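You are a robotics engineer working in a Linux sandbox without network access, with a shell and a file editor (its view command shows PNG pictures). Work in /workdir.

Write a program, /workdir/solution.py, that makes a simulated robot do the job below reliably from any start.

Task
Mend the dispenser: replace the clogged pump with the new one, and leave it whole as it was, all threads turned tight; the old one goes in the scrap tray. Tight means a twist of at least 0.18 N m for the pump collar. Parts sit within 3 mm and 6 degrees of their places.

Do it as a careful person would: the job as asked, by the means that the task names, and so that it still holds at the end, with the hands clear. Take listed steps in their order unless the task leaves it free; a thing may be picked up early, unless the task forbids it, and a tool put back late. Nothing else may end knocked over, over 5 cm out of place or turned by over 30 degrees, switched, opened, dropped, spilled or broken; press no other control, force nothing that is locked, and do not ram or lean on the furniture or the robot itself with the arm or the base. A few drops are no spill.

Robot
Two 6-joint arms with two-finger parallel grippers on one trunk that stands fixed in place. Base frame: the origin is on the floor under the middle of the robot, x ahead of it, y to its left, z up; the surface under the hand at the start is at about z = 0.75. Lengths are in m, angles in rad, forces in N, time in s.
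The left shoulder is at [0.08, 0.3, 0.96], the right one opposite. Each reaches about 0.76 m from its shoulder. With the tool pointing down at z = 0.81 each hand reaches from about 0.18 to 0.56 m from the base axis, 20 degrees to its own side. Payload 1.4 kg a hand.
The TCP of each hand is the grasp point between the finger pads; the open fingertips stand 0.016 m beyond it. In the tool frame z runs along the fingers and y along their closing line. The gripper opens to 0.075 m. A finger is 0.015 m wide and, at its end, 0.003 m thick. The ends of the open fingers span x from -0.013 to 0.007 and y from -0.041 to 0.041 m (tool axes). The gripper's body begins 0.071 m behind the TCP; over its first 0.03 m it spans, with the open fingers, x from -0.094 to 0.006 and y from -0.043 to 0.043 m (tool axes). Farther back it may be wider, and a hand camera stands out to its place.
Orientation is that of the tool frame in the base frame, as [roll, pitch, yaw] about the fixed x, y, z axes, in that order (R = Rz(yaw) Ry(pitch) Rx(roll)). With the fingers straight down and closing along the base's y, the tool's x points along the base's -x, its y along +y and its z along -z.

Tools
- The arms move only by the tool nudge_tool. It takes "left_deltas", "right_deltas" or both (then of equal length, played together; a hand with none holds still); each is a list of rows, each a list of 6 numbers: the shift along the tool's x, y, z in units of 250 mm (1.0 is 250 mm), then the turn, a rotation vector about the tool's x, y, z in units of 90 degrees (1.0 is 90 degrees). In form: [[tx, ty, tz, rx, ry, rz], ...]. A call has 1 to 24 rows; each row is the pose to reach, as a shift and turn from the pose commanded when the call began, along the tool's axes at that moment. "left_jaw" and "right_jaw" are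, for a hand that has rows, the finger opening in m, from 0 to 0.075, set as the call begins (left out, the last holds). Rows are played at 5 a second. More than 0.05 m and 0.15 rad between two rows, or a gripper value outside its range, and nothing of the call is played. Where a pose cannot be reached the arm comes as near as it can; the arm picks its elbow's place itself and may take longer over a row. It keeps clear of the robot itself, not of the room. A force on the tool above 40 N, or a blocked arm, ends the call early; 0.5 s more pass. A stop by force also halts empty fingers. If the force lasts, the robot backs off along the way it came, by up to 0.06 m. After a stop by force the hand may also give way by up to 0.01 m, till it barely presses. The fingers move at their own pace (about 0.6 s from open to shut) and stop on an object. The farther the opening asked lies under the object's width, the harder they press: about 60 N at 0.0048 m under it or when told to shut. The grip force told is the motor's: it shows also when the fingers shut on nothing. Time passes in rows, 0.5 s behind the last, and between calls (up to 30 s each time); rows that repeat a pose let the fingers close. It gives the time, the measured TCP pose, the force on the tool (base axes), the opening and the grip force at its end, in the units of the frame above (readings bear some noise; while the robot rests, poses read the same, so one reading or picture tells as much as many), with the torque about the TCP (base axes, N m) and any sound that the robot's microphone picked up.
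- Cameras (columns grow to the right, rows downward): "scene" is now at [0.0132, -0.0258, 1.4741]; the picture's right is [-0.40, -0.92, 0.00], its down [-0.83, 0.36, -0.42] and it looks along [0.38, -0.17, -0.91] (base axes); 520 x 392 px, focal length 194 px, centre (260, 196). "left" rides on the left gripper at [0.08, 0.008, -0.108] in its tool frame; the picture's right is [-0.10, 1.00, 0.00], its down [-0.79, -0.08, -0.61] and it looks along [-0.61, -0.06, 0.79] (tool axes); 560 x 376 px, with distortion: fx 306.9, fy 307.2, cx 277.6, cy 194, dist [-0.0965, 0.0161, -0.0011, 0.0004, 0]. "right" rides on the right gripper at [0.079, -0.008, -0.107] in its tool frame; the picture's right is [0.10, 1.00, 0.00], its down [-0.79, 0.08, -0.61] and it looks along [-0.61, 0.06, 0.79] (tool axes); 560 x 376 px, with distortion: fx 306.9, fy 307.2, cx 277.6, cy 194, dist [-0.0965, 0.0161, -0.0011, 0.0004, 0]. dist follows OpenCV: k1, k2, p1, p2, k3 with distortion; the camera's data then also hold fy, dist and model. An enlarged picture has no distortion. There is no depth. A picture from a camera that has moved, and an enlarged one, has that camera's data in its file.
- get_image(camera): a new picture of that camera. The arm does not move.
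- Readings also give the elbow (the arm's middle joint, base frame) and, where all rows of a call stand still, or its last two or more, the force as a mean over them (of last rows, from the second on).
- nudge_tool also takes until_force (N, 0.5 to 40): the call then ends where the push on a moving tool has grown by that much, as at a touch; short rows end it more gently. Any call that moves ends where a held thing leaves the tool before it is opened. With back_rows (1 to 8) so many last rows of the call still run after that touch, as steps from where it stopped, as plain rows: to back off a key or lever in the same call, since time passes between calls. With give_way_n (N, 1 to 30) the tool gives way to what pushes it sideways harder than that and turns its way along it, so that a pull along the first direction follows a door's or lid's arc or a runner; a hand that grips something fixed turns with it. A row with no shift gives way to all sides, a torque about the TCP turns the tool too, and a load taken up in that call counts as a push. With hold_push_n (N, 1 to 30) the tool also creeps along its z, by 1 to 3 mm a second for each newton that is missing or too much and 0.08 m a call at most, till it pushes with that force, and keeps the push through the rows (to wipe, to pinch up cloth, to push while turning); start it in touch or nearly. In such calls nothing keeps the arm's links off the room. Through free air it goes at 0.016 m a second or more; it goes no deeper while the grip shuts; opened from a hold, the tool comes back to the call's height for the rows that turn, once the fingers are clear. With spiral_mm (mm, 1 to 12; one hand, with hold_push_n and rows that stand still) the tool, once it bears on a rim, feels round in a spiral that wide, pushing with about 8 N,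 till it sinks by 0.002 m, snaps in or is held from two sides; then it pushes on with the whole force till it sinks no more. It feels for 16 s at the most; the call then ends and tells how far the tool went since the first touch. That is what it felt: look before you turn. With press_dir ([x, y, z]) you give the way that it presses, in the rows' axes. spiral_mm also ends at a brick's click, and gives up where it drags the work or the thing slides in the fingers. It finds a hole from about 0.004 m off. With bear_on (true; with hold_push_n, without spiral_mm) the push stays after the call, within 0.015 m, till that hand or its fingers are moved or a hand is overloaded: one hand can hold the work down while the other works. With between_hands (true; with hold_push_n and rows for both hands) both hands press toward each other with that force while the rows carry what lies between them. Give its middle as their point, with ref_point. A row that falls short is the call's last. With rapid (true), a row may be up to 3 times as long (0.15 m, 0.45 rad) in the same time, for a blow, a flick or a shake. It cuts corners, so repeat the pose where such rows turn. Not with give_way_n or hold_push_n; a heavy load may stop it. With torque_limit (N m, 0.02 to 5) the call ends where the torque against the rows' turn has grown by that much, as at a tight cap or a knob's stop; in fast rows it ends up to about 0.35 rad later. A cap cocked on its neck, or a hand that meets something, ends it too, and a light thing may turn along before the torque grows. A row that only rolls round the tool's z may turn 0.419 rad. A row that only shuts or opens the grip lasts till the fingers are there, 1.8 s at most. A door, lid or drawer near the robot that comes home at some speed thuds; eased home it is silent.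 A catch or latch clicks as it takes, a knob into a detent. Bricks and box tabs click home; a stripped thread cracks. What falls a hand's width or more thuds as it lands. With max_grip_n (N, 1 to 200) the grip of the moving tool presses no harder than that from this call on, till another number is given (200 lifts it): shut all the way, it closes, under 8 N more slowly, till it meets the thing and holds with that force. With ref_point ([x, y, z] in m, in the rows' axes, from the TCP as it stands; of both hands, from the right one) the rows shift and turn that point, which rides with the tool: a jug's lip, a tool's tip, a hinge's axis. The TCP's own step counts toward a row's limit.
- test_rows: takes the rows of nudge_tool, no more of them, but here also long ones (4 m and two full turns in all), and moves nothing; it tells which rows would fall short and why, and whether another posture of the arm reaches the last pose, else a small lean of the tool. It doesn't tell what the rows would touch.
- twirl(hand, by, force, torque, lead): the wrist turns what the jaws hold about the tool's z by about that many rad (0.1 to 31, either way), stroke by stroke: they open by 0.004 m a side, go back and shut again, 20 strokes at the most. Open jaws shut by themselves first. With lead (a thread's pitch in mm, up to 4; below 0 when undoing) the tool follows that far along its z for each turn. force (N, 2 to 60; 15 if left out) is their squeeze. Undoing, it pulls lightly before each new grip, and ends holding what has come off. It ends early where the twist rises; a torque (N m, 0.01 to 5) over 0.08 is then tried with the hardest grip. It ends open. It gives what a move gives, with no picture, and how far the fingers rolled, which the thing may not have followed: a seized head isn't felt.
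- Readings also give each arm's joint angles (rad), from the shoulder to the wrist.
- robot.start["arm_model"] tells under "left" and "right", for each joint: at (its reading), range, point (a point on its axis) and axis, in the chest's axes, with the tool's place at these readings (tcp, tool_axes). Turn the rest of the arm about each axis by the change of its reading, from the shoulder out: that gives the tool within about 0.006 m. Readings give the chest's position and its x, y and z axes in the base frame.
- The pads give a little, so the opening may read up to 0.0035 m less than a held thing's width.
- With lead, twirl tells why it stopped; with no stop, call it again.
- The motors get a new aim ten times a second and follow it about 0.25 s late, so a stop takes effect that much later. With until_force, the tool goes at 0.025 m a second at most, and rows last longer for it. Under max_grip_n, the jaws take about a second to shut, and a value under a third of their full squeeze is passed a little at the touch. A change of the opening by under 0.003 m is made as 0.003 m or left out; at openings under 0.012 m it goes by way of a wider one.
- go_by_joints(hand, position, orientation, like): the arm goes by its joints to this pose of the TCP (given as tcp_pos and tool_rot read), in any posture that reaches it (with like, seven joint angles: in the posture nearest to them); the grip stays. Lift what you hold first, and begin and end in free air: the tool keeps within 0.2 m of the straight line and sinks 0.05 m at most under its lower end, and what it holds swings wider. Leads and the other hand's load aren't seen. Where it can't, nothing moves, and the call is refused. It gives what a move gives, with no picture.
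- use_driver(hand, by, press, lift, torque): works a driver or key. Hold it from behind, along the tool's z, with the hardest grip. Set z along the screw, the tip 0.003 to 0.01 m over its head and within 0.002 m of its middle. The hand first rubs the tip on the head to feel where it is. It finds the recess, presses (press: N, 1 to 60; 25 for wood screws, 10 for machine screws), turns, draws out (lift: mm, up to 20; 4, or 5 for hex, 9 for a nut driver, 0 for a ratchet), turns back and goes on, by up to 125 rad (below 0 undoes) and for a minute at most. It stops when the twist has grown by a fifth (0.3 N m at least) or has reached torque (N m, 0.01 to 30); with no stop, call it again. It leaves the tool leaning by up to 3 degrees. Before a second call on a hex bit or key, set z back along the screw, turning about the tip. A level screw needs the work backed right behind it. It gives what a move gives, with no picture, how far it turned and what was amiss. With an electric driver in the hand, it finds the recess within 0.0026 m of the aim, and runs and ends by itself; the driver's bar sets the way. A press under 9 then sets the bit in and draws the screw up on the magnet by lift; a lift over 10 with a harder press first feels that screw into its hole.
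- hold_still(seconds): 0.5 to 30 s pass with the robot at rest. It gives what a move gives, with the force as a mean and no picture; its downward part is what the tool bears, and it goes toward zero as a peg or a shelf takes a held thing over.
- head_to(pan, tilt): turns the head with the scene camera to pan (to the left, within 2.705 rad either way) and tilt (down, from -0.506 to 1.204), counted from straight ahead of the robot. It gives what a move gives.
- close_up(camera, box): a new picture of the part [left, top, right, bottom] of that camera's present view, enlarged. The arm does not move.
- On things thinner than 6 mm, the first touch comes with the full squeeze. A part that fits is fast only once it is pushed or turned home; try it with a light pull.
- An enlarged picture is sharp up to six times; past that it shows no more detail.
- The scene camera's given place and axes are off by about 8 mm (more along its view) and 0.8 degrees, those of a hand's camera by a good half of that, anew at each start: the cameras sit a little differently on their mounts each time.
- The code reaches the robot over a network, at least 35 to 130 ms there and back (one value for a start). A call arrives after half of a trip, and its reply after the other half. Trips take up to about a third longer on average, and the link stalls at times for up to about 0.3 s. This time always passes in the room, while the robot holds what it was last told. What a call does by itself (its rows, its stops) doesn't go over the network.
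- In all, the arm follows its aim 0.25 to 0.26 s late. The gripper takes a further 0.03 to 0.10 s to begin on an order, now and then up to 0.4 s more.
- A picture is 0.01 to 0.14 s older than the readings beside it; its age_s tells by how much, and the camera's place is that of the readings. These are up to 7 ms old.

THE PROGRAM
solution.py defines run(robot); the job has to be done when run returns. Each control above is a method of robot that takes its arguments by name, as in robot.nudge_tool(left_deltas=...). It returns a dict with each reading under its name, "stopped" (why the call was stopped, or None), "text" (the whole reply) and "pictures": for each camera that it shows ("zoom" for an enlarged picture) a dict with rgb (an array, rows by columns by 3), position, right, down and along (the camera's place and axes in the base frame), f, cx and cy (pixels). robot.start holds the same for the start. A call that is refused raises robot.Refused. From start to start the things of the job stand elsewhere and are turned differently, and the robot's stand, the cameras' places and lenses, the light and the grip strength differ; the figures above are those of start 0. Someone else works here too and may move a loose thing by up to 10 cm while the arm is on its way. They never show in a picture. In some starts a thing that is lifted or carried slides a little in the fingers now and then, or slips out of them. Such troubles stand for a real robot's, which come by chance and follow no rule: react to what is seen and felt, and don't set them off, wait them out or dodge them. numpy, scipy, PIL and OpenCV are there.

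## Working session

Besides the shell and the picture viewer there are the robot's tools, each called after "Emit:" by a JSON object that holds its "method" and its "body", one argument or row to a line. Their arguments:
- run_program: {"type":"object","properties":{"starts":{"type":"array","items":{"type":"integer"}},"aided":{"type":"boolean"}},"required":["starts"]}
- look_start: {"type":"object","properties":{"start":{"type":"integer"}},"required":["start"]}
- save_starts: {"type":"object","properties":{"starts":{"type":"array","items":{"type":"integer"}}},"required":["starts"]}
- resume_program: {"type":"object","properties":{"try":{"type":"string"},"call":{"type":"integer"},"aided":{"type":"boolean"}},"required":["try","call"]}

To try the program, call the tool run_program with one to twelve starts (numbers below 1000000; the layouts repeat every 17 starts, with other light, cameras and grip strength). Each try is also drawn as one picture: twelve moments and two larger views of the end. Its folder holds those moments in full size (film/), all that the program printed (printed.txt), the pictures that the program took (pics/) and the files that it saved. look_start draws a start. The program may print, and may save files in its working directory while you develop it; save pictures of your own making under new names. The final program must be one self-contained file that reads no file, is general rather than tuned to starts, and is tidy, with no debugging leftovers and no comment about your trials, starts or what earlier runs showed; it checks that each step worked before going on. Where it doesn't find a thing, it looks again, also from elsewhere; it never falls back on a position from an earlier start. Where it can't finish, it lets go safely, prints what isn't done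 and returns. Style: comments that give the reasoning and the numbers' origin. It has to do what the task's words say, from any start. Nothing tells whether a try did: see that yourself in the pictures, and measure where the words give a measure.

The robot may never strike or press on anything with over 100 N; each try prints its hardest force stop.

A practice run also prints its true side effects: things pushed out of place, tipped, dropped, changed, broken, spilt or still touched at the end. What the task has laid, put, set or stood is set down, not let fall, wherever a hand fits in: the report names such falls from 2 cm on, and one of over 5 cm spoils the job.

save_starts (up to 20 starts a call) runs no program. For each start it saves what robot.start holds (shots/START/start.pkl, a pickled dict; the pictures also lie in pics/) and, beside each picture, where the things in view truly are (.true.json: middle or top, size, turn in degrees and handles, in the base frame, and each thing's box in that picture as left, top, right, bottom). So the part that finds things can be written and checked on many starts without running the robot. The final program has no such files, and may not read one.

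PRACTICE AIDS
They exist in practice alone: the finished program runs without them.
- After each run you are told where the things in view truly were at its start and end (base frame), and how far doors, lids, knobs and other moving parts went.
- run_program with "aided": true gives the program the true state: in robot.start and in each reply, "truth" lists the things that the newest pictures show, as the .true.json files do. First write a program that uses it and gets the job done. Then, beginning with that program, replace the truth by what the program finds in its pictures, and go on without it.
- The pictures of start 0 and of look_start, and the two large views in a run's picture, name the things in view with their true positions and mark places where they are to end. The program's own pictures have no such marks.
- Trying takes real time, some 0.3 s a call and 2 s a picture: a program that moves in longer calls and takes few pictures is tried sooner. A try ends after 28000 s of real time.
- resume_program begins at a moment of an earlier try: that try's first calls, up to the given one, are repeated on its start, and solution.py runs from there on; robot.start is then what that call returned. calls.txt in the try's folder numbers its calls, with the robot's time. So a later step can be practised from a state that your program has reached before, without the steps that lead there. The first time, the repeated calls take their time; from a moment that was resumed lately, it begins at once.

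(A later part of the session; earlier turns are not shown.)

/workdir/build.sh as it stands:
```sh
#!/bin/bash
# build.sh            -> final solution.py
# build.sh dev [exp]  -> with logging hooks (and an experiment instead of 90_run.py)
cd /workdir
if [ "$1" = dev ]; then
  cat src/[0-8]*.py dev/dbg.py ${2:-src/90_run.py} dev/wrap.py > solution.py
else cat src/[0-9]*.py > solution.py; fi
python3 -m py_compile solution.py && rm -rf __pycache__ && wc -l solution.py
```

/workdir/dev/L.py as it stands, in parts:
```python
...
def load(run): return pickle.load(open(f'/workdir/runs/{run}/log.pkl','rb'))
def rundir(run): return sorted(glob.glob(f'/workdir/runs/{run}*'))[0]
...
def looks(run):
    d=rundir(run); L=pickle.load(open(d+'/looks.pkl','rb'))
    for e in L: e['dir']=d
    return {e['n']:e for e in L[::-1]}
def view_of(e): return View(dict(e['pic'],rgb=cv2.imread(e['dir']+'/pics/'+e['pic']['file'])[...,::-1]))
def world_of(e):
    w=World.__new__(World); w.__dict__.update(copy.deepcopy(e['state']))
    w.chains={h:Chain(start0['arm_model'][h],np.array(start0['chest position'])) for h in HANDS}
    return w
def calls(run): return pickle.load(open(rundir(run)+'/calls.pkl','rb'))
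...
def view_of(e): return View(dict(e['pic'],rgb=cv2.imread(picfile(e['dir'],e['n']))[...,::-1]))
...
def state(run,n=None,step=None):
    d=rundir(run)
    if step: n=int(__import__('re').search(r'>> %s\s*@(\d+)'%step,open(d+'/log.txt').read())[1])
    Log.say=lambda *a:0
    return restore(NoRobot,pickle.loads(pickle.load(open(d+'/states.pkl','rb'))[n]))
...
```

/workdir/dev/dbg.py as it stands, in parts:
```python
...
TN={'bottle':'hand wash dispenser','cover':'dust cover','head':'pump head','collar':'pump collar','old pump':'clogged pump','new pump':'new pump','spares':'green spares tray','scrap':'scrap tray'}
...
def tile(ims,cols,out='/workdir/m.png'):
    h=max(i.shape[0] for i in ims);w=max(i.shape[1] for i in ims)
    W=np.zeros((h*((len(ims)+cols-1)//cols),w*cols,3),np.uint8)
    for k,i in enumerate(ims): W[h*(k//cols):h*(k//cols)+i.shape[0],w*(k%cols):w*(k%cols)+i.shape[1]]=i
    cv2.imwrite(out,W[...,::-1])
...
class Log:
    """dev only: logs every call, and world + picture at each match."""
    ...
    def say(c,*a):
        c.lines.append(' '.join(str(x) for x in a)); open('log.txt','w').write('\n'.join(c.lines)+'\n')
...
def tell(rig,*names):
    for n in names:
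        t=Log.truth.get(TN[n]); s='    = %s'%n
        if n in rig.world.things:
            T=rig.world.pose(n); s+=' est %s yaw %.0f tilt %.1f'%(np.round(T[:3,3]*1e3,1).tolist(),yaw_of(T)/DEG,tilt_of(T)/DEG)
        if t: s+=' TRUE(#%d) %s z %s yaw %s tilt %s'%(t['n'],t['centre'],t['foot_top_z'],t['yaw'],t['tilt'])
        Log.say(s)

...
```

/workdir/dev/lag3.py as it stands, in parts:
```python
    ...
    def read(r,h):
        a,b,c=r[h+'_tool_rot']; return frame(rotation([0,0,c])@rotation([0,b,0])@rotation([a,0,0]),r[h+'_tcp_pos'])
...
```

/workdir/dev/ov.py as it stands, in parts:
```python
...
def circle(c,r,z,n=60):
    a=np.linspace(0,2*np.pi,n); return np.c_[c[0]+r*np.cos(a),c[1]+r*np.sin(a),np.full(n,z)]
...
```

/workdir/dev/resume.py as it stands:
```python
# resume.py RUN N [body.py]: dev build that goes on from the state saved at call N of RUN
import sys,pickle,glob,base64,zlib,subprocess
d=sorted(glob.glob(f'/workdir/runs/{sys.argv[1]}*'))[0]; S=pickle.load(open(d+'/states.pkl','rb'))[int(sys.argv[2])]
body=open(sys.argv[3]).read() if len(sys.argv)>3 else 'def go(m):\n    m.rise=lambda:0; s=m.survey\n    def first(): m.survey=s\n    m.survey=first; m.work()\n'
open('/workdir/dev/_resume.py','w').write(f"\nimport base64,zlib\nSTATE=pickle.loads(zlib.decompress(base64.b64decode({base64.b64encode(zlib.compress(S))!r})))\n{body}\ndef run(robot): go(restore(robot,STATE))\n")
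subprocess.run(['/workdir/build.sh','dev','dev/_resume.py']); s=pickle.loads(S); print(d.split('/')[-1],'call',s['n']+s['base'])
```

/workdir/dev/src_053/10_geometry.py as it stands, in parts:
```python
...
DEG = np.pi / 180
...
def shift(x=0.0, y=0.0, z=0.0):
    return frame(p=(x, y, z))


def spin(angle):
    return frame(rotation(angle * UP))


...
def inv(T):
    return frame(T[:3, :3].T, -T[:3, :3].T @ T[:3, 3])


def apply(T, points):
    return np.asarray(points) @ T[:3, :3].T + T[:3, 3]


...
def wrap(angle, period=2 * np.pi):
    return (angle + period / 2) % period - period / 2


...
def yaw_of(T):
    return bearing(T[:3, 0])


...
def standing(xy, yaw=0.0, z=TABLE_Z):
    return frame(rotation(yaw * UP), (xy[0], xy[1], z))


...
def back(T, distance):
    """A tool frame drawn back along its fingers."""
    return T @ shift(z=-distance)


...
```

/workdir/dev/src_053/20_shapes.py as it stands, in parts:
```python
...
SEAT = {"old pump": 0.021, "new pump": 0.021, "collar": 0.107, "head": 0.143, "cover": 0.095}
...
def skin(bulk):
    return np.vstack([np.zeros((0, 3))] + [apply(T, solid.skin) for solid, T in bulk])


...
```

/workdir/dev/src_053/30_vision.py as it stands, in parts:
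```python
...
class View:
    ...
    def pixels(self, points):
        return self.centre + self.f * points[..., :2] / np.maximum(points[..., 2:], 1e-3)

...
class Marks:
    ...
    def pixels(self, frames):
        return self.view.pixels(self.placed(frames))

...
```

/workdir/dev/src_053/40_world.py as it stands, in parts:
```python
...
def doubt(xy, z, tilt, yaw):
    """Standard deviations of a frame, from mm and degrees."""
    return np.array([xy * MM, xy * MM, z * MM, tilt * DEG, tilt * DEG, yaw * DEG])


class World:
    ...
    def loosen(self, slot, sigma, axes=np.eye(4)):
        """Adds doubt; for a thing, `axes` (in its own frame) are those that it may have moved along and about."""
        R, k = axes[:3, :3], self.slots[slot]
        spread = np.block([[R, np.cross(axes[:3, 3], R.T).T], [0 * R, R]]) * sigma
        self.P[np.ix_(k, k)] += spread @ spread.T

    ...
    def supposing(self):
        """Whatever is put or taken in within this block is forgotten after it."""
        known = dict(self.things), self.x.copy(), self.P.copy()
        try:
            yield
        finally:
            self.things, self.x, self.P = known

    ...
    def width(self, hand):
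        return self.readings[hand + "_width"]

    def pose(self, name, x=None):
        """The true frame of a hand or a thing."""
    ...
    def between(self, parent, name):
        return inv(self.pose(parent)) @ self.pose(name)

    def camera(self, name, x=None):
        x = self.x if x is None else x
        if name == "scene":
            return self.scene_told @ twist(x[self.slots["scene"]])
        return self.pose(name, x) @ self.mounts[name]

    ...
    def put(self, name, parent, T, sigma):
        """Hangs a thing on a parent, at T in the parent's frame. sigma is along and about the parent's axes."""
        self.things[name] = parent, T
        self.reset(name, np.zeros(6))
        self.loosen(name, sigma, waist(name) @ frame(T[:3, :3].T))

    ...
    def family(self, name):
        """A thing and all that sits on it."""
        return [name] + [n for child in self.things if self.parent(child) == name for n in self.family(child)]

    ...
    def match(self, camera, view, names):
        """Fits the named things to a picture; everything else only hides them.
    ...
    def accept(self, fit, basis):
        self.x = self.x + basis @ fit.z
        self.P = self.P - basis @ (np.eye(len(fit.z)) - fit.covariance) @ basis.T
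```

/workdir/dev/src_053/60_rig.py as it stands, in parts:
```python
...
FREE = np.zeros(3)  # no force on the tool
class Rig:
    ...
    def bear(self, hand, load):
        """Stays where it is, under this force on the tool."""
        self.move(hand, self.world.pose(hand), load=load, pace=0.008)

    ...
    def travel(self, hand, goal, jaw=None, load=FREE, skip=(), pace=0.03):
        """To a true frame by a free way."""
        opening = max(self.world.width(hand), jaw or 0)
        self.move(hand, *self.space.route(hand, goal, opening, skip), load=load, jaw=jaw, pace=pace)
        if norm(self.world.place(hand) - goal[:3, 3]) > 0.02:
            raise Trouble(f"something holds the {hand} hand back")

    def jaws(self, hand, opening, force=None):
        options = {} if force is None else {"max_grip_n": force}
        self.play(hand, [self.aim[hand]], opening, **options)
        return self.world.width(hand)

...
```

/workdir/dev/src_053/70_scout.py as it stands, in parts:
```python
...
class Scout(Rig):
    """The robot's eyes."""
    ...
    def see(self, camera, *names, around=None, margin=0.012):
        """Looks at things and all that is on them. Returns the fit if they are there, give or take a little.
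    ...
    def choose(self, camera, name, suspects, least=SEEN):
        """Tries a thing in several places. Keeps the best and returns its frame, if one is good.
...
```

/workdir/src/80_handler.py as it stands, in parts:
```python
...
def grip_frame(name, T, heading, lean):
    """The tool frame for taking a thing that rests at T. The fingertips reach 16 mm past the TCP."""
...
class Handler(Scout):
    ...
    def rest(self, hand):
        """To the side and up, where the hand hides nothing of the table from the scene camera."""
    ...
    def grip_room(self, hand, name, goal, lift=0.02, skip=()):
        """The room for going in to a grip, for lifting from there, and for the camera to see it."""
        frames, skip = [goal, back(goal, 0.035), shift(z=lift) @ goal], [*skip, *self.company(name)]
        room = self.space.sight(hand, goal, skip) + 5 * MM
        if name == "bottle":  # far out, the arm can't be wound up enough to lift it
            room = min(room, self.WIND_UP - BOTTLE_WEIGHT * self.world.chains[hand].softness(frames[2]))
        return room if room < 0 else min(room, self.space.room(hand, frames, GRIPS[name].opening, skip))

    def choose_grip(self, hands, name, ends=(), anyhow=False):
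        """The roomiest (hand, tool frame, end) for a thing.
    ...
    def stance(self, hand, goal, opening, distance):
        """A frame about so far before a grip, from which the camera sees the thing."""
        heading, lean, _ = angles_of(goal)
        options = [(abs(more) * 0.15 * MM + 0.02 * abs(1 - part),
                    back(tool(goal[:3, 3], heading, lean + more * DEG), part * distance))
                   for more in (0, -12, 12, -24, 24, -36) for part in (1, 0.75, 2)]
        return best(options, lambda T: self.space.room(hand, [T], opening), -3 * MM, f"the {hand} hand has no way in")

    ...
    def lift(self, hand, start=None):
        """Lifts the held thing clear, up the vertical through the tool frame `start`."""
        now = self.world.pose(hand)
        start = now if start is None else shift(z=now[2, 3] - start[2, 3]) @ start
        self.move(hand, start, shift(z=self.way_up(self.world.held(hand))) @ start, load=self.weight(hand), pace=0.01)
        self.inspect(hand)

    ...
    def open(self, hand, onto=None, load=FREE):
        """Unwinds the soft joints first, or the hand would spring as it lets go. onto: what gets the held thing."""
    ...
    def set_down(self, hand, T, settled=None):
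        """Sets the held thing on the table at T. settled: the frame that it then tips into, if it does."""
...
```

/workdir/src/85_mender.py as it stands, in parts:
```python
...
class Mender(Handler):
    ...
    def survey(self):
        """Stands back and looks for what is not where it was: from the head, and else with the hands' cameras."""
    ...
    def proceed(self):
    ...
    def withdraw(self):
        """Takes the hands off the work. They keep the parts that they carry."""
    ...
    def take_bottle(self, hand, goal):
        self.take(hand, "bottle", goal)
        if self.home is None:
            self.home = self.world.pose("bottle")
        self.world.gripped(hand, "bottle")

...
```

```bash
cd /workdir/dev; grep -E "^ #8(3[4-9]|4[0-6]) " ../runs/045_start3/log.txt | cut -c1-200; cat > /tmp/c.py <<'E'
from L import *
C=calls('045_start3')
for i in range(830,len(C)):
    T={t['name']:t for t in C[i][2].get('truth') or []}
    print(i+1,C[i][0],C[i][2].get('t'),[(n[-6:],T[n]['yaw'],T[n]['tilt'],T[n]['centre']) for n in ('pump head','hand wash dispenser') if n in T],[(n[-6:],T[n]['yaw']) for n in ('new pump','dust cover') if n in T])
E
PYTHONPATH=.:$PYTHONPATH python3 /tmp/c.py
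```

```text
 #834 t1077 nudge l 2x[3.8, 1.3, 1.3, -0.1, 0.0, 0.0]  p [413.2, -121.0, 825.5] F [-0.2, -1.4, 0.6] Mz 0.01 w 57.0 g 35 
 #835 t1078 nudge l 2x[4.0, 2.1, 0.9, -0.2, 0.3, 0.2]  p [413.2, -120.5, 825.3] F [0.2, -2.9, 1.5] Mz -0.03 w 57.0 g 34 
 #836 t1079 nudge l 2x[4.0, 1.6, 0.8, -0.4, 1.5, 0.4]  p [413.9, -120.3, 825.4] F [0.2, -0.3, -1.1] Mz 0.01 w 57.0 g 34 
 #837 t1080 nudge l 2x[4.4, 1.6, 0.3, -0.1, 0.8, 0.7]  p [414.4, -120.5, 825.8] F [1.6, -7.7, 1.8] Mz 0.03 w 57.0 g 34 
 #838 t1082 nudge l 2x[4.6, 1.8, 0.0, -0.0, 0.5, 0.6]  p [414.1, -120.5, 825.5] F [2.7, -4.9, 0.5] Mz 0.05 w 57.0 g 34 
 #839 t1082 nudge l 2x[4.5, 1.7, 0.3, 0.1, 0.4, 0.5]  p [413.4, -119.7, 824.2] F [-1.6, 2.7, 2.0] Mz 0.06 w 57.0 g 34 
 #840 t1084 nudge l 2x[4.3, 0.7, 0.7, -0.1, 0.7, 0.6]  p [412.3, -121.2, 824.0] F [-0.4, 4.9, 1.6] Mz -0.04 w 57.0 g 34 
 #841 t1085 nudge l 2x[3.5, 1.8, 2.0, 0.0, 0.5, 0.3]  p [412.7, -120.7, 824.3] F [0.9, -2.2, 3.2] Mz -0.01 w 57.0 g 34 
 #842 t1086 nudge l 3x[-14.6, -7.5, -14.6, 0.8, -0.5, -1.5]  p [406.3, -120.5, 825.7] F [-0.2, 3.8, -1.0] Mz 0.06 w 57.0 g 34 
 #843 t1087 nudge l 1x[0.0, 0.0, 0.0, 0.0, 0.0, 0.0] {'left_jaw': 0.075} p [406.6, -122.1, 825.7] F [0.3, -1.2, 0.1] Mz 0.02 w 75.0 g 0 
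 #844 look left x1.0 z2 0 bottle 0.94/74 collar 0.52/3 head 0.00/0 cover 1.00/7 new pump 0.00/0
 #846 t1090 nudge l 7x[3.6, -0.1, -45.8, -0.4, 1.2, 0.0]  p [367.7, -133.2, 844.5] F [0.2, -0.4, 0.1] Mz 0.0 w 75.0 g 0 
831 nudge_tool 1074.3 [('p head', -75.0, 0, [0.423, -0.126, 0.909]), ('penser', -75.0, 0, [0.428, -0.125, 0.815])] [('w pump', -153.0), (' cover', -94.0)]
832 nudge_tool 1075.3 [('p head', -75.0, 0, [0.423, -0.125, 0.904]), ('penser', -75.0, 0, [0.428, -0.124, 0.811])] [('w pump', -153.0), (' cover', -94.0)]
833 nudge_tool 1076.3 [('p head', -75.0, 0, [0.424, -0.127, 0.904]), ('penser', -75.0, 0, [0.429, -0.126, 0.811])] [('w pump', -154.0), (' cover', -94.0)]
834 nudge_tool 1077.4 [('p head', -75.0, 1, [0.424, -0.127, 0.904]), ('penser', -75.0, 1, [0.43, -0.126, 0.811])] [('w pump', -154.0), (' cover', -94.0)]
835 nudge_tool 1078.4 [('p head', -75.0, 1, [0.423, -0.127, 0.904]), ('penser', -75.0, 1, [0.43, -0.126, 0.811])] [('w pump', -153.0), (' cover', -94.0)]
836 nudge_tool 1079.4 [('p head', -74.0, 1, [0.425, -0.126, 0.904]), ('penser', -75.0, 1, [0.43, -0.126, 0.811])] [('w pump', -153.0), (' cover', -94.0)]
837 nudge_tool 1080.5 [('p head', -74.0, 0, [0.426, -0.126, 0.904]), ('penser', -75.0, 0, [0.431, -0.126, 0.811])] [('w pump', -153.0), (' cover', -93.0)]
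838 nudge_tool 1081.5 [('p head', -74.0, 0, [0.426, -0.126, 0.904]), ('penser', -75.0, 0, [0.431, -0.126, 0.811])] [('w pump', -153.0), (' cover', -93.0)]
839 nudge_tool 1082.5 [('p head', -74.0, 1, [0.425, -0.126, 0.904]), ('penser', -75.0, 1, [0.43, -0.125, 0.811])] [('w pump', -153.0), (' cover', -93.0)]
840 nudge_tool 1083.6 [('p head', -74.0, 0, [0.426, -0.126, 0.904]), ('penser', -75.0, 0, [0.431, -0.126, 0.811])] [('w pump', -153.0), (' cover', -93.0)]
841 nudge_tool 1084.6 [('p head', -74.0, 0, [0.425, -0.126, 0.904]), ('penser', -75.0, 0, [0.43, -0.126, 0.811])] [('w pump', -153.0), (' cover', -94.0)]
842 nudge_tool 1085.8 [('p head', -74.0, 1, [0.422, -0.125, 0.904]), ('penser', -74.0, 1, [0.425, -0.124, 0.811])] [('w pump', -153.0), (' cover', -93.0)]
843 nudge_tool 1086.9 [('p head', -76.0, 0, [0.419, -0.125, 0.904]), ('penser', -74.0, 0, [0.424, -0.123, 0.81])] [('w pump', -153.0), (' cover', -93.0)]
844 get_image None [('p head', -76.0, 0, [0.419, -0.125, 0.904]), ('penser', -74.0, 0, [0.424, -0.123, 0.81])] [('w pump', -153.0), (' cover', -93.0)]
845 test_rows None [('p head', -76.0, 0, [0.419, -0.125, 0.904]), ('penser', -74.0, 0, [0.424, -0.123, 0.81])] [('w pump', -153.0), (' cover', -93.0)]
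846 nudge_tool 1089.5 [('p head', -76.0, 0, [0.419, -0.125, 0.904]), ('penser', -74.0, 0, [0.424, -0.123, 0.81])] [('w pump', -153.0), (' cover', -93.0)]
847 get_image None [('p head', -76.0, 0, [0.419, -0.125, 0.904]), ('penser', -74.0, 0, [0.424, -0.123, 0.81])] [('w pump', -153.0), (' cover', -93.0)]
848 nudge_tool 1096.1 [('p head', -76.0, 0, [0.419, -0.125, 0.904]), ('penser', -74.0, 0, [0.424, -0.123, 0.81])] [('w pump', -153.0), (' cover', -93.0)]
849 nudge_tool 1098.7 [('p head', -76.0, 0, [0.419, -0.125, 0.904]), ('penser', -74.0, 0, [0.424, -0.123, 0.81])] [('w pump', -153.0), (' cover', -93.0)]
850 nudge_tool 1099.6 [('p head', -76.0, 0, [0.419, -0.125, 0.904]), ('penser', -74.0, 0, [0.424, -0.123, 0.81])] [('w pump', -153.0), (' cover', -93.0)]
```

```bash
cd /workdir; cat > /tmp/body.py <<'E'
def go(m):
    w=m.world; A=w.pose('bottle'); A=standing(A[:3,3],yaw_of(A)); B=m.home
    def rel(tag):
        h,b=Log.truth.get(TN['head']),Log.truth.get(TN['bottle'])
        return '%s %d(t%d)'%(tag,h['yaw']-b['yaw'],b['tilt']) if h and b else tag
    _open=m.open; notes=[]
    def op(hand,*a,**k):
        notes.append(rel('low'))
        if soft:
            m.bear(hand,FREE); notes.append(rel('bear')); m.jaws(hand,0,soft); notes.append(rel('soft')+' w%.1f g%.0f'%(w.width(hand)*1e3,w.readings[hand+'_grip_force']))
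        _open(hand,*a,**k); notes.append(rel('open'))
    m.open=op
    m.see('left','bottle')
    for k in range(18):
        soft=(0,3,0,3,3,0)[k%6]; notes[:]=[rel('before')]
        try:
            hand,goal,end=m.choose_grip(['left'],'bottle',[(0,(B,A)[k%2])])
            m.take_bottle(hand,goal); notes.append(rel('grip')); m.lift(hand); notes.append(rel('lift')); m.set_down(hand,end)
            Log.say('>> RES',k,soft,*notes)
        except Trouble as t:
            Log.say('>> RES',k,t); soft=0; m.withdraw(); m.survey()
E
python3 dev/resume.py 054_start115 744 /tmp/body.py
```

```text
2471 solution.py
054_start115 call 744
```

Emit:
{"method": "resume_program", "body": {
  "try": "054_start115",
  "call": 744,
  "aided": true
}}

```text
start 115: the program ran to its end; ended at 943 s after 19 calls; force stops 0; side effects: disp bottle is still touched; picture: runs/056_start115/film.png
truly, at the start (base frame, m): hand wash dispenser middle [0.489, 0.082, 0.81], turned -160.0 degrees; new pump middle [0.491, 0.288, 0.826], turned -67.0 degrees; pump head middle [0.488, 0.086, 0.904], turned -160.0 degrees; pump collar middle [0.489, 0.082, 0.867], turned -160.0 degrees; dust cover middle [0.489, 0.082, 0.884], turned -160.0 degrees; clogged pump middle [0.489, 0.082, 0.839], turned -160.0 degrees; disp scrap top [0.371, -0.328, 0.754], turned -84.0 degrees; scrap tray middle [0.371, -0.328, 0.759], turned -84.0 degrees; green spares tray middle [0.491, 0.288, 0.793], turned -67.0 degrees; crumpled wet wipe middle [0.644, -0.276, 0.762], its own corners [[0.578, -0.237, 0.778], [0.61, -0.313, 0.753], [0.68, -0.33, 0.77], [0.669, -0.233, 0.753]], 54% lying open; fresh wet wipe middle [0.69, -0.391, 0.76], its own corners [[0.614, -0.372, 0.76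], [0.615, -0.41, 0.76], [0.765, -0.41, 0.76], [0.764, -0.372, 0.76]], 65% lying open; pack of wet wipes middle [0.69, -0.392, 0.759]; plastic basket middle [0.723, -0.343, 0.788], turned -90.0 degrees; folded wet wipe middle [0.758, -0.27, 0.755], its own corners [[0.725, -0.232, 0.753], [0.724, -0.232, 0.753], [0.725, -0.233, 0.754], [0.726, -0.232, 0.754]], 27% lying open; leaflet middle [0.709, 0.031, 0.883], turned -91.0 degrees
truly, at the end (base frame, m): hand wash dispenser middle [0.384, 0.171, 0.83], turned -142.0 degrees; new pump middle [0.385, 0.171, 0.858], turned -80.0 degrees; pump head middle [0.382, 0.174, 0.923], turned -140.0 degrees; pump collar middle [0.384, 0.171, 0.886], turned -143.0 degrees; dust cover middle [0.384, 0.171, 0.903], turned -171.0 degrees; clogged pump middle [0.372, -0.326, 0.764], turned 22.0 degrees; disp scrap top [0.371, -0.328, 0.754], turned -84.0 degrees; green spares tray middle [0.49, 0.288, 0.793], turned -67.0 degrees; scrap tray middle [0.371, -0.328, 0.759], turned -84.0 degrees; leaflet middle [0.709, 0.031, 0.883], turned -91.0 degrees
end(rel('grip')); m.lift(hand); notes.append(rel('lift')); m.set_down(hand,end)
                                                                                                  ~~~~~~~~~~^^^^^^^^^^
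  File "solution.py", line 2415, in g
    Log.say('>>',label,'@%d'%Log.n,'t%.0f'%self.world.readings.get('t',0)); Log.states.setdefault(Log.n,pickle.dumps(dict(state_of(self),base=Log.base)))
                                                                                                        ~~~~~~~~~~~~^^^^^^^^^^^^^^^^^^^^^^^^^^^^^^^^^^^^
AttributeError: Can't get local object 'go.<locals>.op'
```

```bash
cd /workdir; grep ">> RES" runs/056*/log.txt
```

```text
(no output)
```

```bash
cd /workdir; sed -i 's/_open=m.open; notes/_open=Handler.open; notes/; s/def op(hand,/def op(m,hand,/; s/_open(hand,\*a/_open(m,hand,*a/; s/m.open=op/Handler.open=op/' /tmp/body.py; python3 dev/resume.py 054_start115 744 /tmp/body.py
```

```text
2471 solution.py
054_start115 call 744
```

Emit:
{"method": "resume_program", "body": {
  "try": "054_start115",
  "call": 744,
  "aided": true
}}

```text
start 115: the program ran to its end; ended at 1585 s after 657 calls; force stops 0; side effects: none; picture: runs/057_start115/film.png
truly, at the start (base frame, m): hand wash dispenser middle [0.489, 0.082, 0.81], turned -160.0 degrees; new pump middle [0.491, 0.288, 0.826], turned -67.0 degrees; pump head middle [0.488, 0.086, 0.904], turned -160.0 degrees; pump collar middle [0.489, 0.082, 0.867], turned -160.0 degrees; dust cover middle [0.489, 0.082, 0.884], turned -160.0 degrees; clogged pump middle [0.489, 0.082, 0.839], turned -160.0 degrees; disp scrap top [0.371, -0.328, 0.754], turned -84.0 degrees; scrap tray middle [0.371, -0.328, 0.759], turned -84.0 degrees; green spares tray middle [0.491, 0.288, 0.793], turned -67.0 degrees; crumpled wet wipe middle [0.644, -0.276, 0.762], its own corners [[0.578, -0.237, 0.778], [0.61, -0.313, 0.753], [0.68, -0.33, 0.77],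 [0.669, -0.233, 0.753]], 54% lying open; fresh wet wipe middle [0.69, -0.391, 0.76], its own corners [[0.614, -0.372, 0.76], [0.615, -0.41, 0.76], [0.765, -0.41, 0.76], [0.764, -0.372, 0.76]], 65% lying open; pack of wet wipes middle [0.69, -0.392, 0.759]; plastic basket middle [0.723, -0.343, 0.788], turned -90.0 degrees; folded wet wipe middle [0.758, -0.27, 0.755], its own corners [[0.725, -0.232, 0.753], [0.724, -0.232, 0.753], [0.725, -0.233, 0.754], [0.726, -0.232, 0.754]], 27% lying open; leaflet middle [0.709, 0.031, 0.883], turned -91.0 degrees
truly, at the end (base frame, m): hand wash dispenser middle [0.39, 0.168, 0.81], turned -140.0 degrees; new pump middle [0.391, 0.168, 0.839], turned -78.0 degrees; pump head middle [0.389, 0.171, 0.904], turned -149.0 degrees; pump collar middle [0.39, 0.168, 0.867], turned -140.0 degrees; dust cover middle [0.39, 0.168, 0.885], turned -110.0 degrees; clogged pump middle [0.372, -0.326, 0.764], turned 22.0 degrees; disp scrap top [0.371, -0.328, 0.754], turned -84.0 degrees; green spares tray middle [0.49, 0.288, 0.793], turned -67.0 degrees; scrap tray middle [0.371, -0.328, 0.759], turned -84.0 degrees; leaflet middle [0.709, 0.031, 0.883], turned -91.0 degrees
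```

```bash
cd /workdir; grep ">> RES" runs/057*/log.txt
```

```text
>> RES 0 0 before 1(t0) grip 1(t0) lift 1(t0) low 1(t1) open 1(t0)
>> RES 1 3 before 1(t0) grip 1(t0) lift 1(t0) low 1(t1) bear 1(t1) soft 1(t1) w58.0 g7 open 0(t0)
>> RES 2 0 before 0(t0) grip 0(t0) lift 0(t0) low 1(t1) open -2(t0)
>> RES 3 3 before -2(t0) grip -2(t0) lift -2(t0) low -1(t1) bear -1(t1) soft -1(t1) w58.0 g7 open -1(t0)
>> RES 4 3 before -1(t0) grip -1(t0) lift -1(t0) low -1(t1) bear -1(t1) soft -1(t1) w58.0 g8 open -3(t0)
>> RES 5 0 before -3(t0) grip -2(t0) lift -3(t0) low -2(t1) open 0(t0)
>> RES 6 0 before 0(t0) grip 0(t0) lift 0(t0) low 0(t1) open 2(t0)
>> RES 7 3 before 2(t0) grip 3(t0) lift 3(t0) low 3(t0) bear 3(t0) soft 3(t0) w58.0 g7 open 3(t0)
>> RES 8 0 before 3(t0) grip 2(t0) lift 2(t0) low 3(t1) open 4(t0)
>> RES 9 3 before 4(t0) grip 3(t0) lift 3(t0) low 3(t1) bear 3(t1) soft 3(t1) w58.0 g7 open 3(t0)
>> RES 10 3 before 3(t0) grip 3(t0) lift 4(t0) low 3(t0) bear 3(t0) soft 3(t0) w58.0 g6 open 3(t0)
>> RES 11 0 before 3(t0) grip 3(t0) lift 3(t0) low 3(t1) open 7(t0)
>> RES 12 0 before 7(t0) grip 6(t0) lift 6(t0) low 6(t1) open 6(t0)
>> RES 13 the bottle slipped out of the left hand
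>> RES 14 0 before -1(t0) grip -1(t0) lift -1(t0) low -1(t1) open -2(t0)
>> RES 15 3 before -2(t0) grip -2(t0) lift -2(t0) low -2(t1) bear -2(t1) soft -2(t1) w58.0 g7 open -2(t0)
>> RES 16 something holds the left hand back
>> RES 17 0 before -17(t0) grip -17(t0) lift -17(t0) low -17(t1) open -9(t0)
```

```bash
cd /workdir; grep -n "heard" runs/057*/log.txt | cut -c1-200; sed -n '/>> RES 12/,/>> RES 14/p' runs/057*/log.txt | grep -v look | cut -c1-230 | sed -n '10,30p'; echo;  sed -n '/>> RES 15/,/>> RES 17/p' runs/057*/log.txt | cut -c1-230 | sed -n '20,56p'
```

```text
659: #605 t1527 nudge l 11x[-18.0, -129.9, 8.6, 18.2, -0.6, 0.8]  p [472.9, 67.7, 879.2] F [-1.4, 0.5, -0.7] Mz 0.03 w 52.6 g 33 heard: pop
>> set_down left @489 t1396
 #490 t1399 nudge l 12x[14.4, 123.5, -55.6, -18.6, -1.4, -2.6]  p [383.9, 155.5, 874.2] F [0.5, -0.4, -0.3] Mz 0.03 w 52.9 g 31 
>> RES 13 the bottle slipped out of the left hand
>> withdraw  @490 t1399
!! TROUBLE the bottle slipped out of the left hand [('bring', 1622), ('inspect', 1586), ('feel', 1582)]
 #491 t1400 nudge l 1x[0.2, -3.3, -0.2, 0.6, 0.3, -1.8]  p [383.5, 155.4, 874.5] F [0.4, -1.1, 0.9] Mz 0.01 w 52.9 g 31 
 #492 t1401 nudge l 1x[0.0, 0.0, 0.0, 0.0, 0.0, 0.0] {'left_jaw': 0.075} p [383.7, 155.7, 874.3] F [0.5, -1.2, 0.4] Mz 0.03 w 74.9 g 0 
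 #494 t1403 nudge l 7x[-1.5, -1.6, -40.2, 1.2, 0.1, -0.0]  p [352.8, 134.9, 887.3] F [0.0, 0.8, -0.2] Mz -0.02 w 74.9 g 0 
 #496 t1405 nudge l 9x[-58.6, -0.1, -15.5, -0.1, 0.4, -0.3]  p [353.0, 136.5, 944.5] F [-0.9, 0.6, -1.3] Mz -0.04 w 74.9 g 0 
 #497 t1410 nudge l 16x[-87.0, 289.6, 86.0, 3.7, 48.2, 10.9]  p [259.8, 423.0, 1000.1] F [-1.0, -0.2, -0.2] Mz 0.02 w 74.9 g 0 
 #498 t1410 nudge r 1x[-0.4, -0.3, 0.1, 0.0, -0.0, 0.0]  p [260.5, -419.9, 999.4] F [0.0, -0.1, 0.4] Mz -0.04 w 75.0 g 0 
>> survey  @498 t1410
 #499 t1411 nudge l 1x[-0.0, -0.0, -0.0, -0.0, -0.0, -0.0]  p [259.8, 423.0, 1000.2] F [-1.1, -0.2, -0.8] Mz -0.02 w 74.9 g 0 
 #500 t1412 nudge r 1x[0.0, 0.0, 0.0, 0.0, 0.0, 0.0]  p [260.5, -419.8, 999.4] F [0.8, 0.4, 0.3] Mz -0.02 w 75.0 g 0 
 #501 t1413 head_ l  {'pan': 0, 'tilt': 1.1} p [259.9, 423.0, 1000.2] F [0.3, -0.3, -0.4] Mz -0.01 w 74.9 g 0 
 #506 t1418 nudge r 16x[71.0, 284.8, -78.4, -41.2, 0.7, -96.4] {'right_jaw': 0.075} p [324.4, -124.6, 1048.8] F [0.1, -0.6, 0.1] Mz 0.01 w 75.0 g 0 
>> locate right bottle @507 t1418
    = bottle est [399.6, 178.4, 750.0] yaw 40 tilt 0.0 TRUE(#510) [0.404, 0.167, 0.81] z [0.75, 0.871] yaw -140.0 tilt 0
 #511 t1425 nudge l 1x[0.1, -3.1, -0.1, 0.3, -0.1, 0.6]  p [260.2, 422.8, 1000.6] F [0.3, 0.7, 0.6] Mz -0.02 w 74.9 g 0 
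 #512 t1429 nudge r 16x[293.8, -16.8, -73.6, 41.4, -0.5, 96.4]  p [259.5, -417.7, 1000.3] F [0.9, 0.5, 0.0] Mz 0.03 w 75.0 g 0 
    = bottle est [399.6, 178.4, 750.0] yaw 40 tilt 0.0 TRUE(#512) [0.404, 0.167, 0.81] z [0.75, 0.871] yaw -140.0 tilt 0

>> RES 16 something holds the left hand back
>> withdraw  @605 t1527
!! TROUBLE something holds the left hand back [('bring', 1621), ('travel', 1225)]
 #606 t1528 nudge l 2x[4.7, 7.7, -1.6, -0.5, 0.8, 1.6]  p [470.8, 68.0, 877.0] F [1.8, -2.4, -1.3] Mz -0.03 w 52.6 g 34 
 #607 t1529 nudge l 1x[0.0, 0.0, 0.0, 0.0, 0.0, 0.0] {'left_jaw': 0.075} p [470.9, 69.5, 876.4] F [0.2, 1.1, -0.4] Mz -0.01 w 74.8 g 0 
 #609 t1531 nudge l 7x[1.2, 2.6, -40.4, -0.2, 0.3, 0.8]  p [435.2, 58.0, 886.2] F [-0.2, -0.4, -0.3] Mz -0.01 w 74.8 g 0 
 #611 t1533 nudge l 8x[-55.8, -0.7, -15.1, 0.2, 0.5, -0.0]  p [434.4, 59.7, 943.4] F [0.6, 0.9, -0.7] Mz 0.03 w 74.8 g 0 
 #612 t1538 nudge l 19x[-46.0, 406.4, -47.0, -8.8, 48.0, -1.4]  p [260.9, 421.5, 999.1] F [0.5, 0.1, -0.8] Mz 0.01 w 74.8 g 0 
 #613 t1539 nudge r 1x[-0.1, 0.4, 0.6, -0.2, -0.1, -0.1]  p [260.2, -419.3, 1000.6] F [1.8, 0.1, 0.7] Mz -0.09 w 75.0 g 0 
>> survey  @613 t1539
 #614 t1540 nudge l 1x[0.0, -0.0, 0.0, -0.0, -0.0, -0.0]  p [260.9, 421.5, 999.2] F [-0.8, -0.7, -0.2] Mz -0.03 w 74.8 g 0 
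 #615 t1541 nudge r 1x[-0.0, -0.0, -0.0, -0.0, -0.0, 0.0]  p [260.3, -419.1, 1000.5] F [-0.1, -1.1, 0.7] Mz -0.05 w 75.0 g 0 
 #616 t1542 head_ l  {'pan': 0, 'tilt': 1.1} p [260.9, 421.6, 999.3] F [-0.4, -0.8, -0.6] Mz 0.0 w 74.8 g 0 
 #619 look scene x4.1 z2 0 scrap 0.68/91 old pump 0.55/20
 #620 look scene x4.0 z2 0 spares 0.92/61
>> locate scene bottle @620 t1542
 #622 look scene x4.0 z2 7 bottle 0.21/-6 collar 0.97/19 head 0.63/11 cover 0.54/9 new pump 1.00/0
 #622 look scene x4.0 z2 10 bottle 0.35/3 collar 0.94/18 head 0.76/18 cover 0.57/10 new pump 1.00/0
 #622 look scene x4.0 z2 7 bottle 0.38/5 collar 0.94/18 head 0.76/18 cover 0.54/9 new pump 1.00/0
 #622 look scene x4.0 z2 7 bottle 0.76/31 collar 0.92/18 head 0.71/14 cover 0.54/9 new pump 1.00/0
 #622 look scene x4.0 z2 9 bottle 0.75/30 collar 0.93/18 head 0.71/15 cover 0.56/10 new pump 1.00/0
 #622 look scene x4.0 z2 7 bottle 0.26/-4 collar 0.93/17 head 0.64/12 cover 0.60/12 new pump 0.00/0
 #622 look scene x4.0 z2 11 bottle 0.05/-20 collar 0.32/-3 head 0.51/6 cover 0.47/0 new pump 0.75/0
 #622 look scene x4.0 z2 12 bottle 0.05/-19 collar 0.29/-4 head 0.56/9 cover 0.38/-1 new pump 0.00/0
 #622 look scene x4.0 z2 7 bottle 0.08/-18 collar 0.24/-6 head 0.62/11 cover 0.23/-7 new pump 0.67/0
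 #622 look scene x4.0 z2 11 bottle 0.04/-20 collar 0.32/-3 head 0.54/6 cover 0.43/0 new pump 0.00/0
 #622 look scene x4.0 z2 16 bottle 0.10/-16 collar 0.21/-5 head 0.29/-4 cover 0.37/-1 new pump 0.33/0
 #622 look scene x4.0 z2 11 bottle 0.05/-20 collar 0.31/-4 head 0.57/7 cover 0.47/0 new pump 0.00/0
    = bottle est [468.8, 102.4, 750.0] yaw 18 tilt 0.0 TRUE(#622) [0.474, 0.102, 0.81] z [0.75, 0.871] yaw -161.0 tilt 0
    = bottle est [468.8, 102.4, 750.0] yaw 18 tilt 0.0 TRUE(#622) [0.474, 0.102, 0.81] z [0.75, 0.871] yaw -161.0 tilt 0
    = spares est [482.5, 288.9, 750.0] yaw 24 tilt 0.1 TRUE(#622) [0.49, 0.288, 0.793] z [0.75, 0.836] yaw -67.0 tilt 0
    = scrap est [374.6, -321.4, 750.0] yaw 98 tilt 0.0 TRUE(#622) [0.371, -0.328, 0.759] z [0.75, 0.768] yaw -84.0 tilt 0
 #623 t1553 nudge l 23x[112.0, -373.9, 63.3, 8.3, -45.1, 6.1] {'left_jaw': 0.075} p [366.1, 69.3, 872.5] F [-0.2, 0.1, 0.4] Mz 0.04 w 74.8 g 0 
 #624 look left x1.2 z2 2 bottle 0.97/60 collar 0.92/11 head 0.89/18 cover 0.94/22 new pump 0.92/5
 #625 t1555 nudge l 6x[12.8, -0.4, 57.2, -2.5, -10.9, -0.9] {'left_jaw': 0.075} p [416.3, 83.3, 842.5] F [-0.4, -0.6, 1.2] Mz -0.01 w 74.8 g 0 
 #626 look left x1.1 z2 0 bottle 0.97/67 collar 0.92/11 head 0.77/15 cover 0.92/21 new pump 0.88/3
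 #627 t1556 nudge l 3x[-4.0, -2.3, 19.1, 0.7, 11.3, 0.7]  p [432.4, 90.4, 838.2] F [0.4, -1.4, -1.4] Mz 0.06 w 74.8 g 0 
```

```bash
cd /workdir; grep -n ">> " runs/054_start113/log.txt | tail -3;  grep -n ">> " runs/054_start115/log.txt | tail -2; cat > /tmp/body.py <<'E'
def go(m):
    w=m.world
    m.proceed()
    base=yaw_of(w.pose('head'))
    for off in range(-180,180,30):
        try:
            goal=grip_frame('head',w.pose('head'),base+off*DEG,12*DEG)
            if m.grip_room('left','head',back(goal,.03))<0: Log.say('>> NOROOM',off); continue
            m.travel('left',m.stance('left',goal,.04,.06),jaw=.04); Log.say('>> VIEW',off,Log.n)
            m.see('left','head',margin=.035); m.see('left','head',around=w.skin('head'),margin=.02); tell(m,'head','bottle')
        except Trouble as t: Log.say('>>',off,t)
    m.rest('left')
E
python3 dev/resume.py 054_start113 859 /tmp/body.py
```

```text
1096:>> release  @853 t1018
1102:>> carry_bottle  @859 t1031
1121:>> set_down left @877 t1056
983:>> carry_bottle  @744 t921
1000:>> set_down left @760 t942
2462 solution.py
054_start113 call 859
```

Emit:
{"method": "resume_program", "body": {
  "try": "054_start113",
  "call": 859,
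  "aided": true
}}

```text
start 113: the program ran to its end; ended at 1093 s after 51 calls; force stops 0; side effects: none; picture: runs/058_start113/film.png
truly, at the start (base frame, m): hand wash dispenser middle [0.531, 0.244, 0.81], turned -48.0 degrees; pump head middle [0.528, 0.241, 0.904], turned -48.0 degrees; pump collar middle [0.531, 0.244, 0.867], turned -48.0 degrees; dust cover middle [0.531, 0.244, 0.884], turned -48.0 degrees; clogged pump middle [0.531, 0.244, 0.839], turned -48.0 degrees; disp scrap top [0.415, -0.298, 0.754], turned -118.0 degrees; scrap tray middle [0.415, -0.298, 0.759], turned -118.0 degrees; green spares tray middle [0.5, 0.4, 0.793], turned -96.0 degrees; crumpled wet wipe middle [0.644, -0.176, 0.762], its own corners [[0.578, -0.137, 0.778], [0.61, -0.213, 0.753], [0.68, -0.23, 0.77], [0.669, -0.133, 0.753]], 54% lying open; fresh wet wipe middle [0.69, -0.291, 0.76], its own corners [[0.614, -0.272, 0.76], [0.615, -0.31, 0.76], [0.765, -0.31, 0.76], [0.764, -0.272, 0.76]], 65% lying open; pack of wet wipes middle [0.69, -0.292, 0.759]; leaflet middle [0.701, 0.131, 0.883], turned -93.0 degrees; plastic basket middle [0.723, -0.243, 0.788], turned -90.0 degrees; dish cloth middle [0.593, -0.592, 0.751], its own corners [[0.498, -0.493, 0.751], [0.493, -0.681, 0.751], [0.681, -0.688, 0.751], [0.687, -0.5, 0.751]], 100% lying open; folded wet wipe middle [0.758, -0.17, 0.755], its own corners [[0.725, -0.132, 0.753], [0.724, -0.132, 0.753], [0.725, -0.133, 0.754], [0.726, -0.132, 0.754]], 27% lying open
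truly, at the end (base frame, m): hand wash dispenser middle [0.537, 0.238, 0.81], turned -50.0 degrees; new pump middle [0.538, 0.238, 0.839], turned -127.0 degrees; pump head middle [0.534, 0.235, 0.904], turned -46.0 degrees; pump collar middle [0.537, 0.238, 0.867], turned 5.0 degrees; dust cover middle [0.537, 0.238, 0.884], turned -82.0 degrees; clogged pump middle [0.407, -0.297, 0.764], turned -19.0 degrees; disp scrap top [0.415, -0.299, 0.754], turned -118.0 degrees; scrap tray middle [0.415, -0.299, 0.759], turned -118.0 degrees; green spares tray middle [0.5, 0.4, 0.793], turned -96.0 degrees; dish cloth middle [0.593, -0.592, 0.751], its own corners [[0.498, -0.493, 0.751], [0.493, -0.681, 0.751], [0.681, -0.688, 0.751], [0.687, -0.5, 0.751]], 100% lying open
```

```bash
cd /workdir; sed -n '/>> VIEW\|>> NOROOM/,$p' runs/058*/log.txt | grep ">>\|TRUE" | cut -c1-150 | grep -v "= bottle" ; grep "= bottle" runs/058*/log.txt | tail -1
```

```text
>> NOROOM -180
>> NOROOM -150
>> NOROOM -120
>> NOROOM -90
>> NOROOM -60
>> NOROOM -30
>> NOROOM 0
>> NOROOM 30
>> NOROOM 60
>> NOROOM 90
>> NOROOM 120
>> NOROOM 150
    = bottle est [525.8, 233.8, 750.0] yaw 40 tilt 0.0 TRUE(#49) [0.537, 0.238, 0.81] z [0.75, 0.871] yaw -50.0 tilt 0
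```

```bash
cd /workdir/dev; cat > /tmp/c.py <<'E'
from L import *
Log.say=lambda *a:0
ims=[]
for s in range(106,116):
    run='054_start%d'%s; L=looks(run)
    n=[n for n in sorted(L) if L[n]['camera']=='scene' and 'head' in L[n]['names']][0]
    d=rundir(run); E=[dict(e,dir=d) for e in pickle.load(open(d+'/looks.pkl','rb')) if e['n']==n]
    v=view_of(E[0]); res=[]
    for e in E:
        w=world_of(e); f,b=w.match('scene',v,e['names']); w.accept(f,b); res.append((f.gain['bottle'],w))
    w=max(res,key=lambda r:r[0])[1]
    sc=Scout.__new__(Scout); sc.world=w; sc.astray=set()
    w.loosen('bottle',doubt(0.5,0.5,0,3))
    T=sc.choose('scene','head',[(v,'bottle',shift(z=SEAT['head'])@spin(a*DEG),doubt(.3,.3,.5,6)) for a in range(7,367,15)])
    k=w.slots['head'][5]; y=yaw_of(w.between('bottle','head'))
    print(s,n,'x%.1f'%(v.f/194),None if T is None else 'rel %.1f (%.0f) sd %.1f'%(wrap(y,np.pi/2)/DEG,y/DEG,np.sqrt(w.P[k,k])/DEG))
    f,b=w.match('scene',v,e['names'])
    im=cv2.resize(v.rgb,None,fx=4,fy=4,interpolation=cv2.INTER_CUBIC)
    for u,g in zip(f.where,f.good): cv2.circle(im,tuple(int(round(x)) for x in (u+.5)*4-.5),1,(0,255,0) if g else (255,0,255),-1)
    c=((v.pixels(apply(inv(w.camera('scene'))@w.pose('head'),np.array([[0,0,.011]])))[0])*4).astype(int)
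    ims.append(im[max(c[1]-130,0):c[1]+150,max(c[0]-130,0):c[0]+130])
tile(ims,5)
E
PYTHONPATH=.:$PYTHONPATH python3 /tmp/c.py
```

```text
106 16 x7.9 rel 5.6 (-84) sd 3.7
107 16 x6.2 NoneTraceback (most recent call last):
  File "/tmp/c.py", line 19, in <module>
    for u,g in zip(f.where,f.good): cv2.circle(im,tuple(int(round(x)) for x in (u+.5)*4-.5),1,(0,255,0) if g else (255,0,255),-1)
                   ^^^^^^^
AttributeError: 'Fit' object has no attribute 'where'. Did you mean: 'share'?
```

```bash
cd /workdir/dev; cat > /tmp/c.py <<'E'
from L import *
Log.say=lambda *a:0
ims=[]
for s in range(106,116):
    run='054_start%d'%s; L=looks(run)
    n=[n for n in sorted(L) if L[n]['camera']=='scene' and 'head' in L[n]['names']][0]
    d=rundir(run); E=[dict(e,dir=d) for e in pickle.load(open(d+'/looks.pkl','rb')) if e['n']==n]
    v=view_of(E[0]); res=[]
    for e in E:
        w=world_of(e); f,b=w.match('scene',v,e['names']); w.accept(f,b); res.append((f.gain['bottle'],w))
    w=max(res,key=lambda r:r[0])[1]; out=[]
    for a in range(7,367,15):
      with w.supposing():
        w.put('head','bottle',shift(z=SEAT['head'])@spin(a*DEG),doubt(.3,.3,.5,6))
        f,b=w.match('scene',v,e['names']); w.accept(f,b); k=w.slots['head'][5]
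        out.append((f.gain['head'],yaw_of(w.between('bottle','head')),np.sqrt(w.P[k,k]),f,w.pose('head'),w.camera('scene')))
    g,y,sd,f,H,C=max(out,key=lambda o:o[0])
    print(s,n,'x%.1f'%(v.f/194),'gain %.0f bottle %.0f rel %.1f (%.0f) sd %.1f'%(g,f.gain['bottle'],wrap(y,np.pi/2)/DEG,y/DEG,sd/DEG))
    im=cv2.resize(v.rgb,None,fx=4,fy=4,interpolation=cv2.INTER_CUBIC)
    if hasattr(f,'where'):
      for u,g in zip(f.where,f.good): cv2.circle(im,tuple(int(round(x)) for x in (u+.5)*4-.5),1,(0,255,0) if g else (255,0,255),-1)
    c=((v.pixels(apply(inv(C)@H,np.array([[0,0,.011]])))[0])*4).astype(int)
    ims.append(im[max(c[1]-130,0):c[1]+150,max(c[0]-130,0):c[0]+130])
tile(ims,5)
E
PYTHONPATH=.:$PYTHONPATH python3 /tmp/c.py
```

```text
106 16 x7.9 gain 10 bottle 46 rel 5.4 (-85) sd 3.0
107 16 x6.2 gain 0 bottle 0 rel 7.0 (7) sd 6.0
108 16 x7.6 gain 0 bottle 0 rel 7.0 (7) sd 6.0
109 16 x7.9 gain 0 bottle 0 rel 7.0 (7) sd 6.0
110 16 x7.5 gain 0 bottle 0 rel 7.0 (7) sd 6.0
111 16 x6.8 gain 0 bottle 0 rel 7.0 (7) sd 6.0
112 16 x7.8 gain 0 bottle 0 rel 7.0 (7) sd 6.0
113 16 x6.2 gain 0 bottle 0 rel 7.0 (7) sd 6.0
114 16 x6.0 gain 0 bottle 0 rel 7.0 (7) sd 6.0
115 15 x6.5 gain 0 bottle 0 rel 7.0 (7) sd 6.0
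```

```bash
cd /workdir/dev; python3 - <<'E'
s=open('/tmp/c.py').read()
a=s.index("    n=[n for n"); b=s.index("    w=max(res")
s=s[:a]+'''    res=[]; m=state(run,step='take_off cover')
    for n in [n for n in sorted(L) if L[n]['camera']=='scene' and 'head' in L[n]['names'] and n<30]:
        e=L[n]; v=view_of(e); w=copy.deepcopy(m.world); w.scene_told=v.told
        f,b=w.match('scene',v,w.family('bottle')); w.accept(f,b); res.append((f.gain['bottle'],w,v,e,n))
'''+s[b:].replace("w=max(res,key=lambda r:r[0])[1];","_,w,v,e,n=max(res,key=lambda r:r[0]);")
open('/tmp/c.py','w').write(s)
E
PYTHONPATH=.:$PYTHONPATH python3 /tmp/c.py
```

```text
106 16 x7.9 gain 10 bottle 44 rel 5.5 (-84) sd 2.8
107 16 x6.2 gain 0 bottle 0 rel 7.0 (7) sd 6.0
108 16 x7.6 gain 0 bottle 0 rel 7.0 (7) sd 6.0
109 16 x7.9 gain 17 bottle 30 rel -6.5 (-96) sd 2.2
110 16 x7.5 gain 26 bottle 27 rel 23.6 (-66) sd 2.3
111 16 x6.8 gain 0 bottle 0 rel 7.0 (7) sd 6.0
112 16 x7.8 gain 0 bottle 0 rel 7.0 (7) sd 6.0
113 16 x6.2 gain 0 bottle 0 rel 7.0 (7) sd 6.0
114 16 x6.0 gain 0 bottle 0 rel 7.0 (7) sd 6.0
115 15 x6.5 gain 0 bottle 0 rel 7.0 (7) sd 6.0
```

```bash
cd /workdir/dev; sed -n 1,60p ../runs/054_start107/log.txt | cut -c1-140 | awk '!/look/ || $1!=p {print} {p=$1}' | head -30
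```

```text
 #1 t2 nudge l 3x[-0.3, 0.6, -85.0, 0.3, -11.8, -0.5]  p [398.9, 299.5, 964.6] F [-2.0, 0.0, -2.7] Mz 0.02 w 74.9 g 0 
 #2 t3 nudge r 3x[-0.4, -0.9, -85.0, -0.4, -11.8, -0.1]  p [398.0, -303.5, 965.7] F [0.1, 0.9, -1.7] Mz 0.0 w 74.9 g 0 
>> survey  @2 t3
 #3 t5 nudge l 9x[129.3, 120.2, -59.4, -9.5, -12.7, -28.5]  p [261.3, 420.3, 1000.2] F [0.9, 0.2, 1.2] Mz 0.01 w 74.9 g 0 
 #4 t8 nudge r 9x[129.2, -116.9, -59.8, 9.5, -12.7, 28.5]  p [261.4, -419.5, 1001.5] F [0.6, 0.5, 1.1] Mz -0.02 w 74.9 g 0 
 #5 t9 head_ l  {'pan': 0, 'tilt': 1.1} p [261.2, 420.3, 1000.2] F [1.2, -1.2, -0.3] Mz 0.0 w 74.9 g 0 
>> locate scene scrap @7 t9
 #10 look scene x3.9 z2 1 scrap 0.30/-12
    = scrap est [480.2, -276.7, 750.0] yaw 88 tilt 0.0
>> locate scene spares @10 t9
 #13 look scene x3.9 z2 0 spares 0.26/-6 new pump 0.84/32
    = spares est [503.4, 348.5, 750.0] yaw 14 tilt 0.0
>> locate scene bottle @13 t9
 #16 look scene x3.9 z2 5 bottle 0.46/9 old pump 1.00/0 collar 0.91/17 head 0.72/14 cover 0.69/16
```

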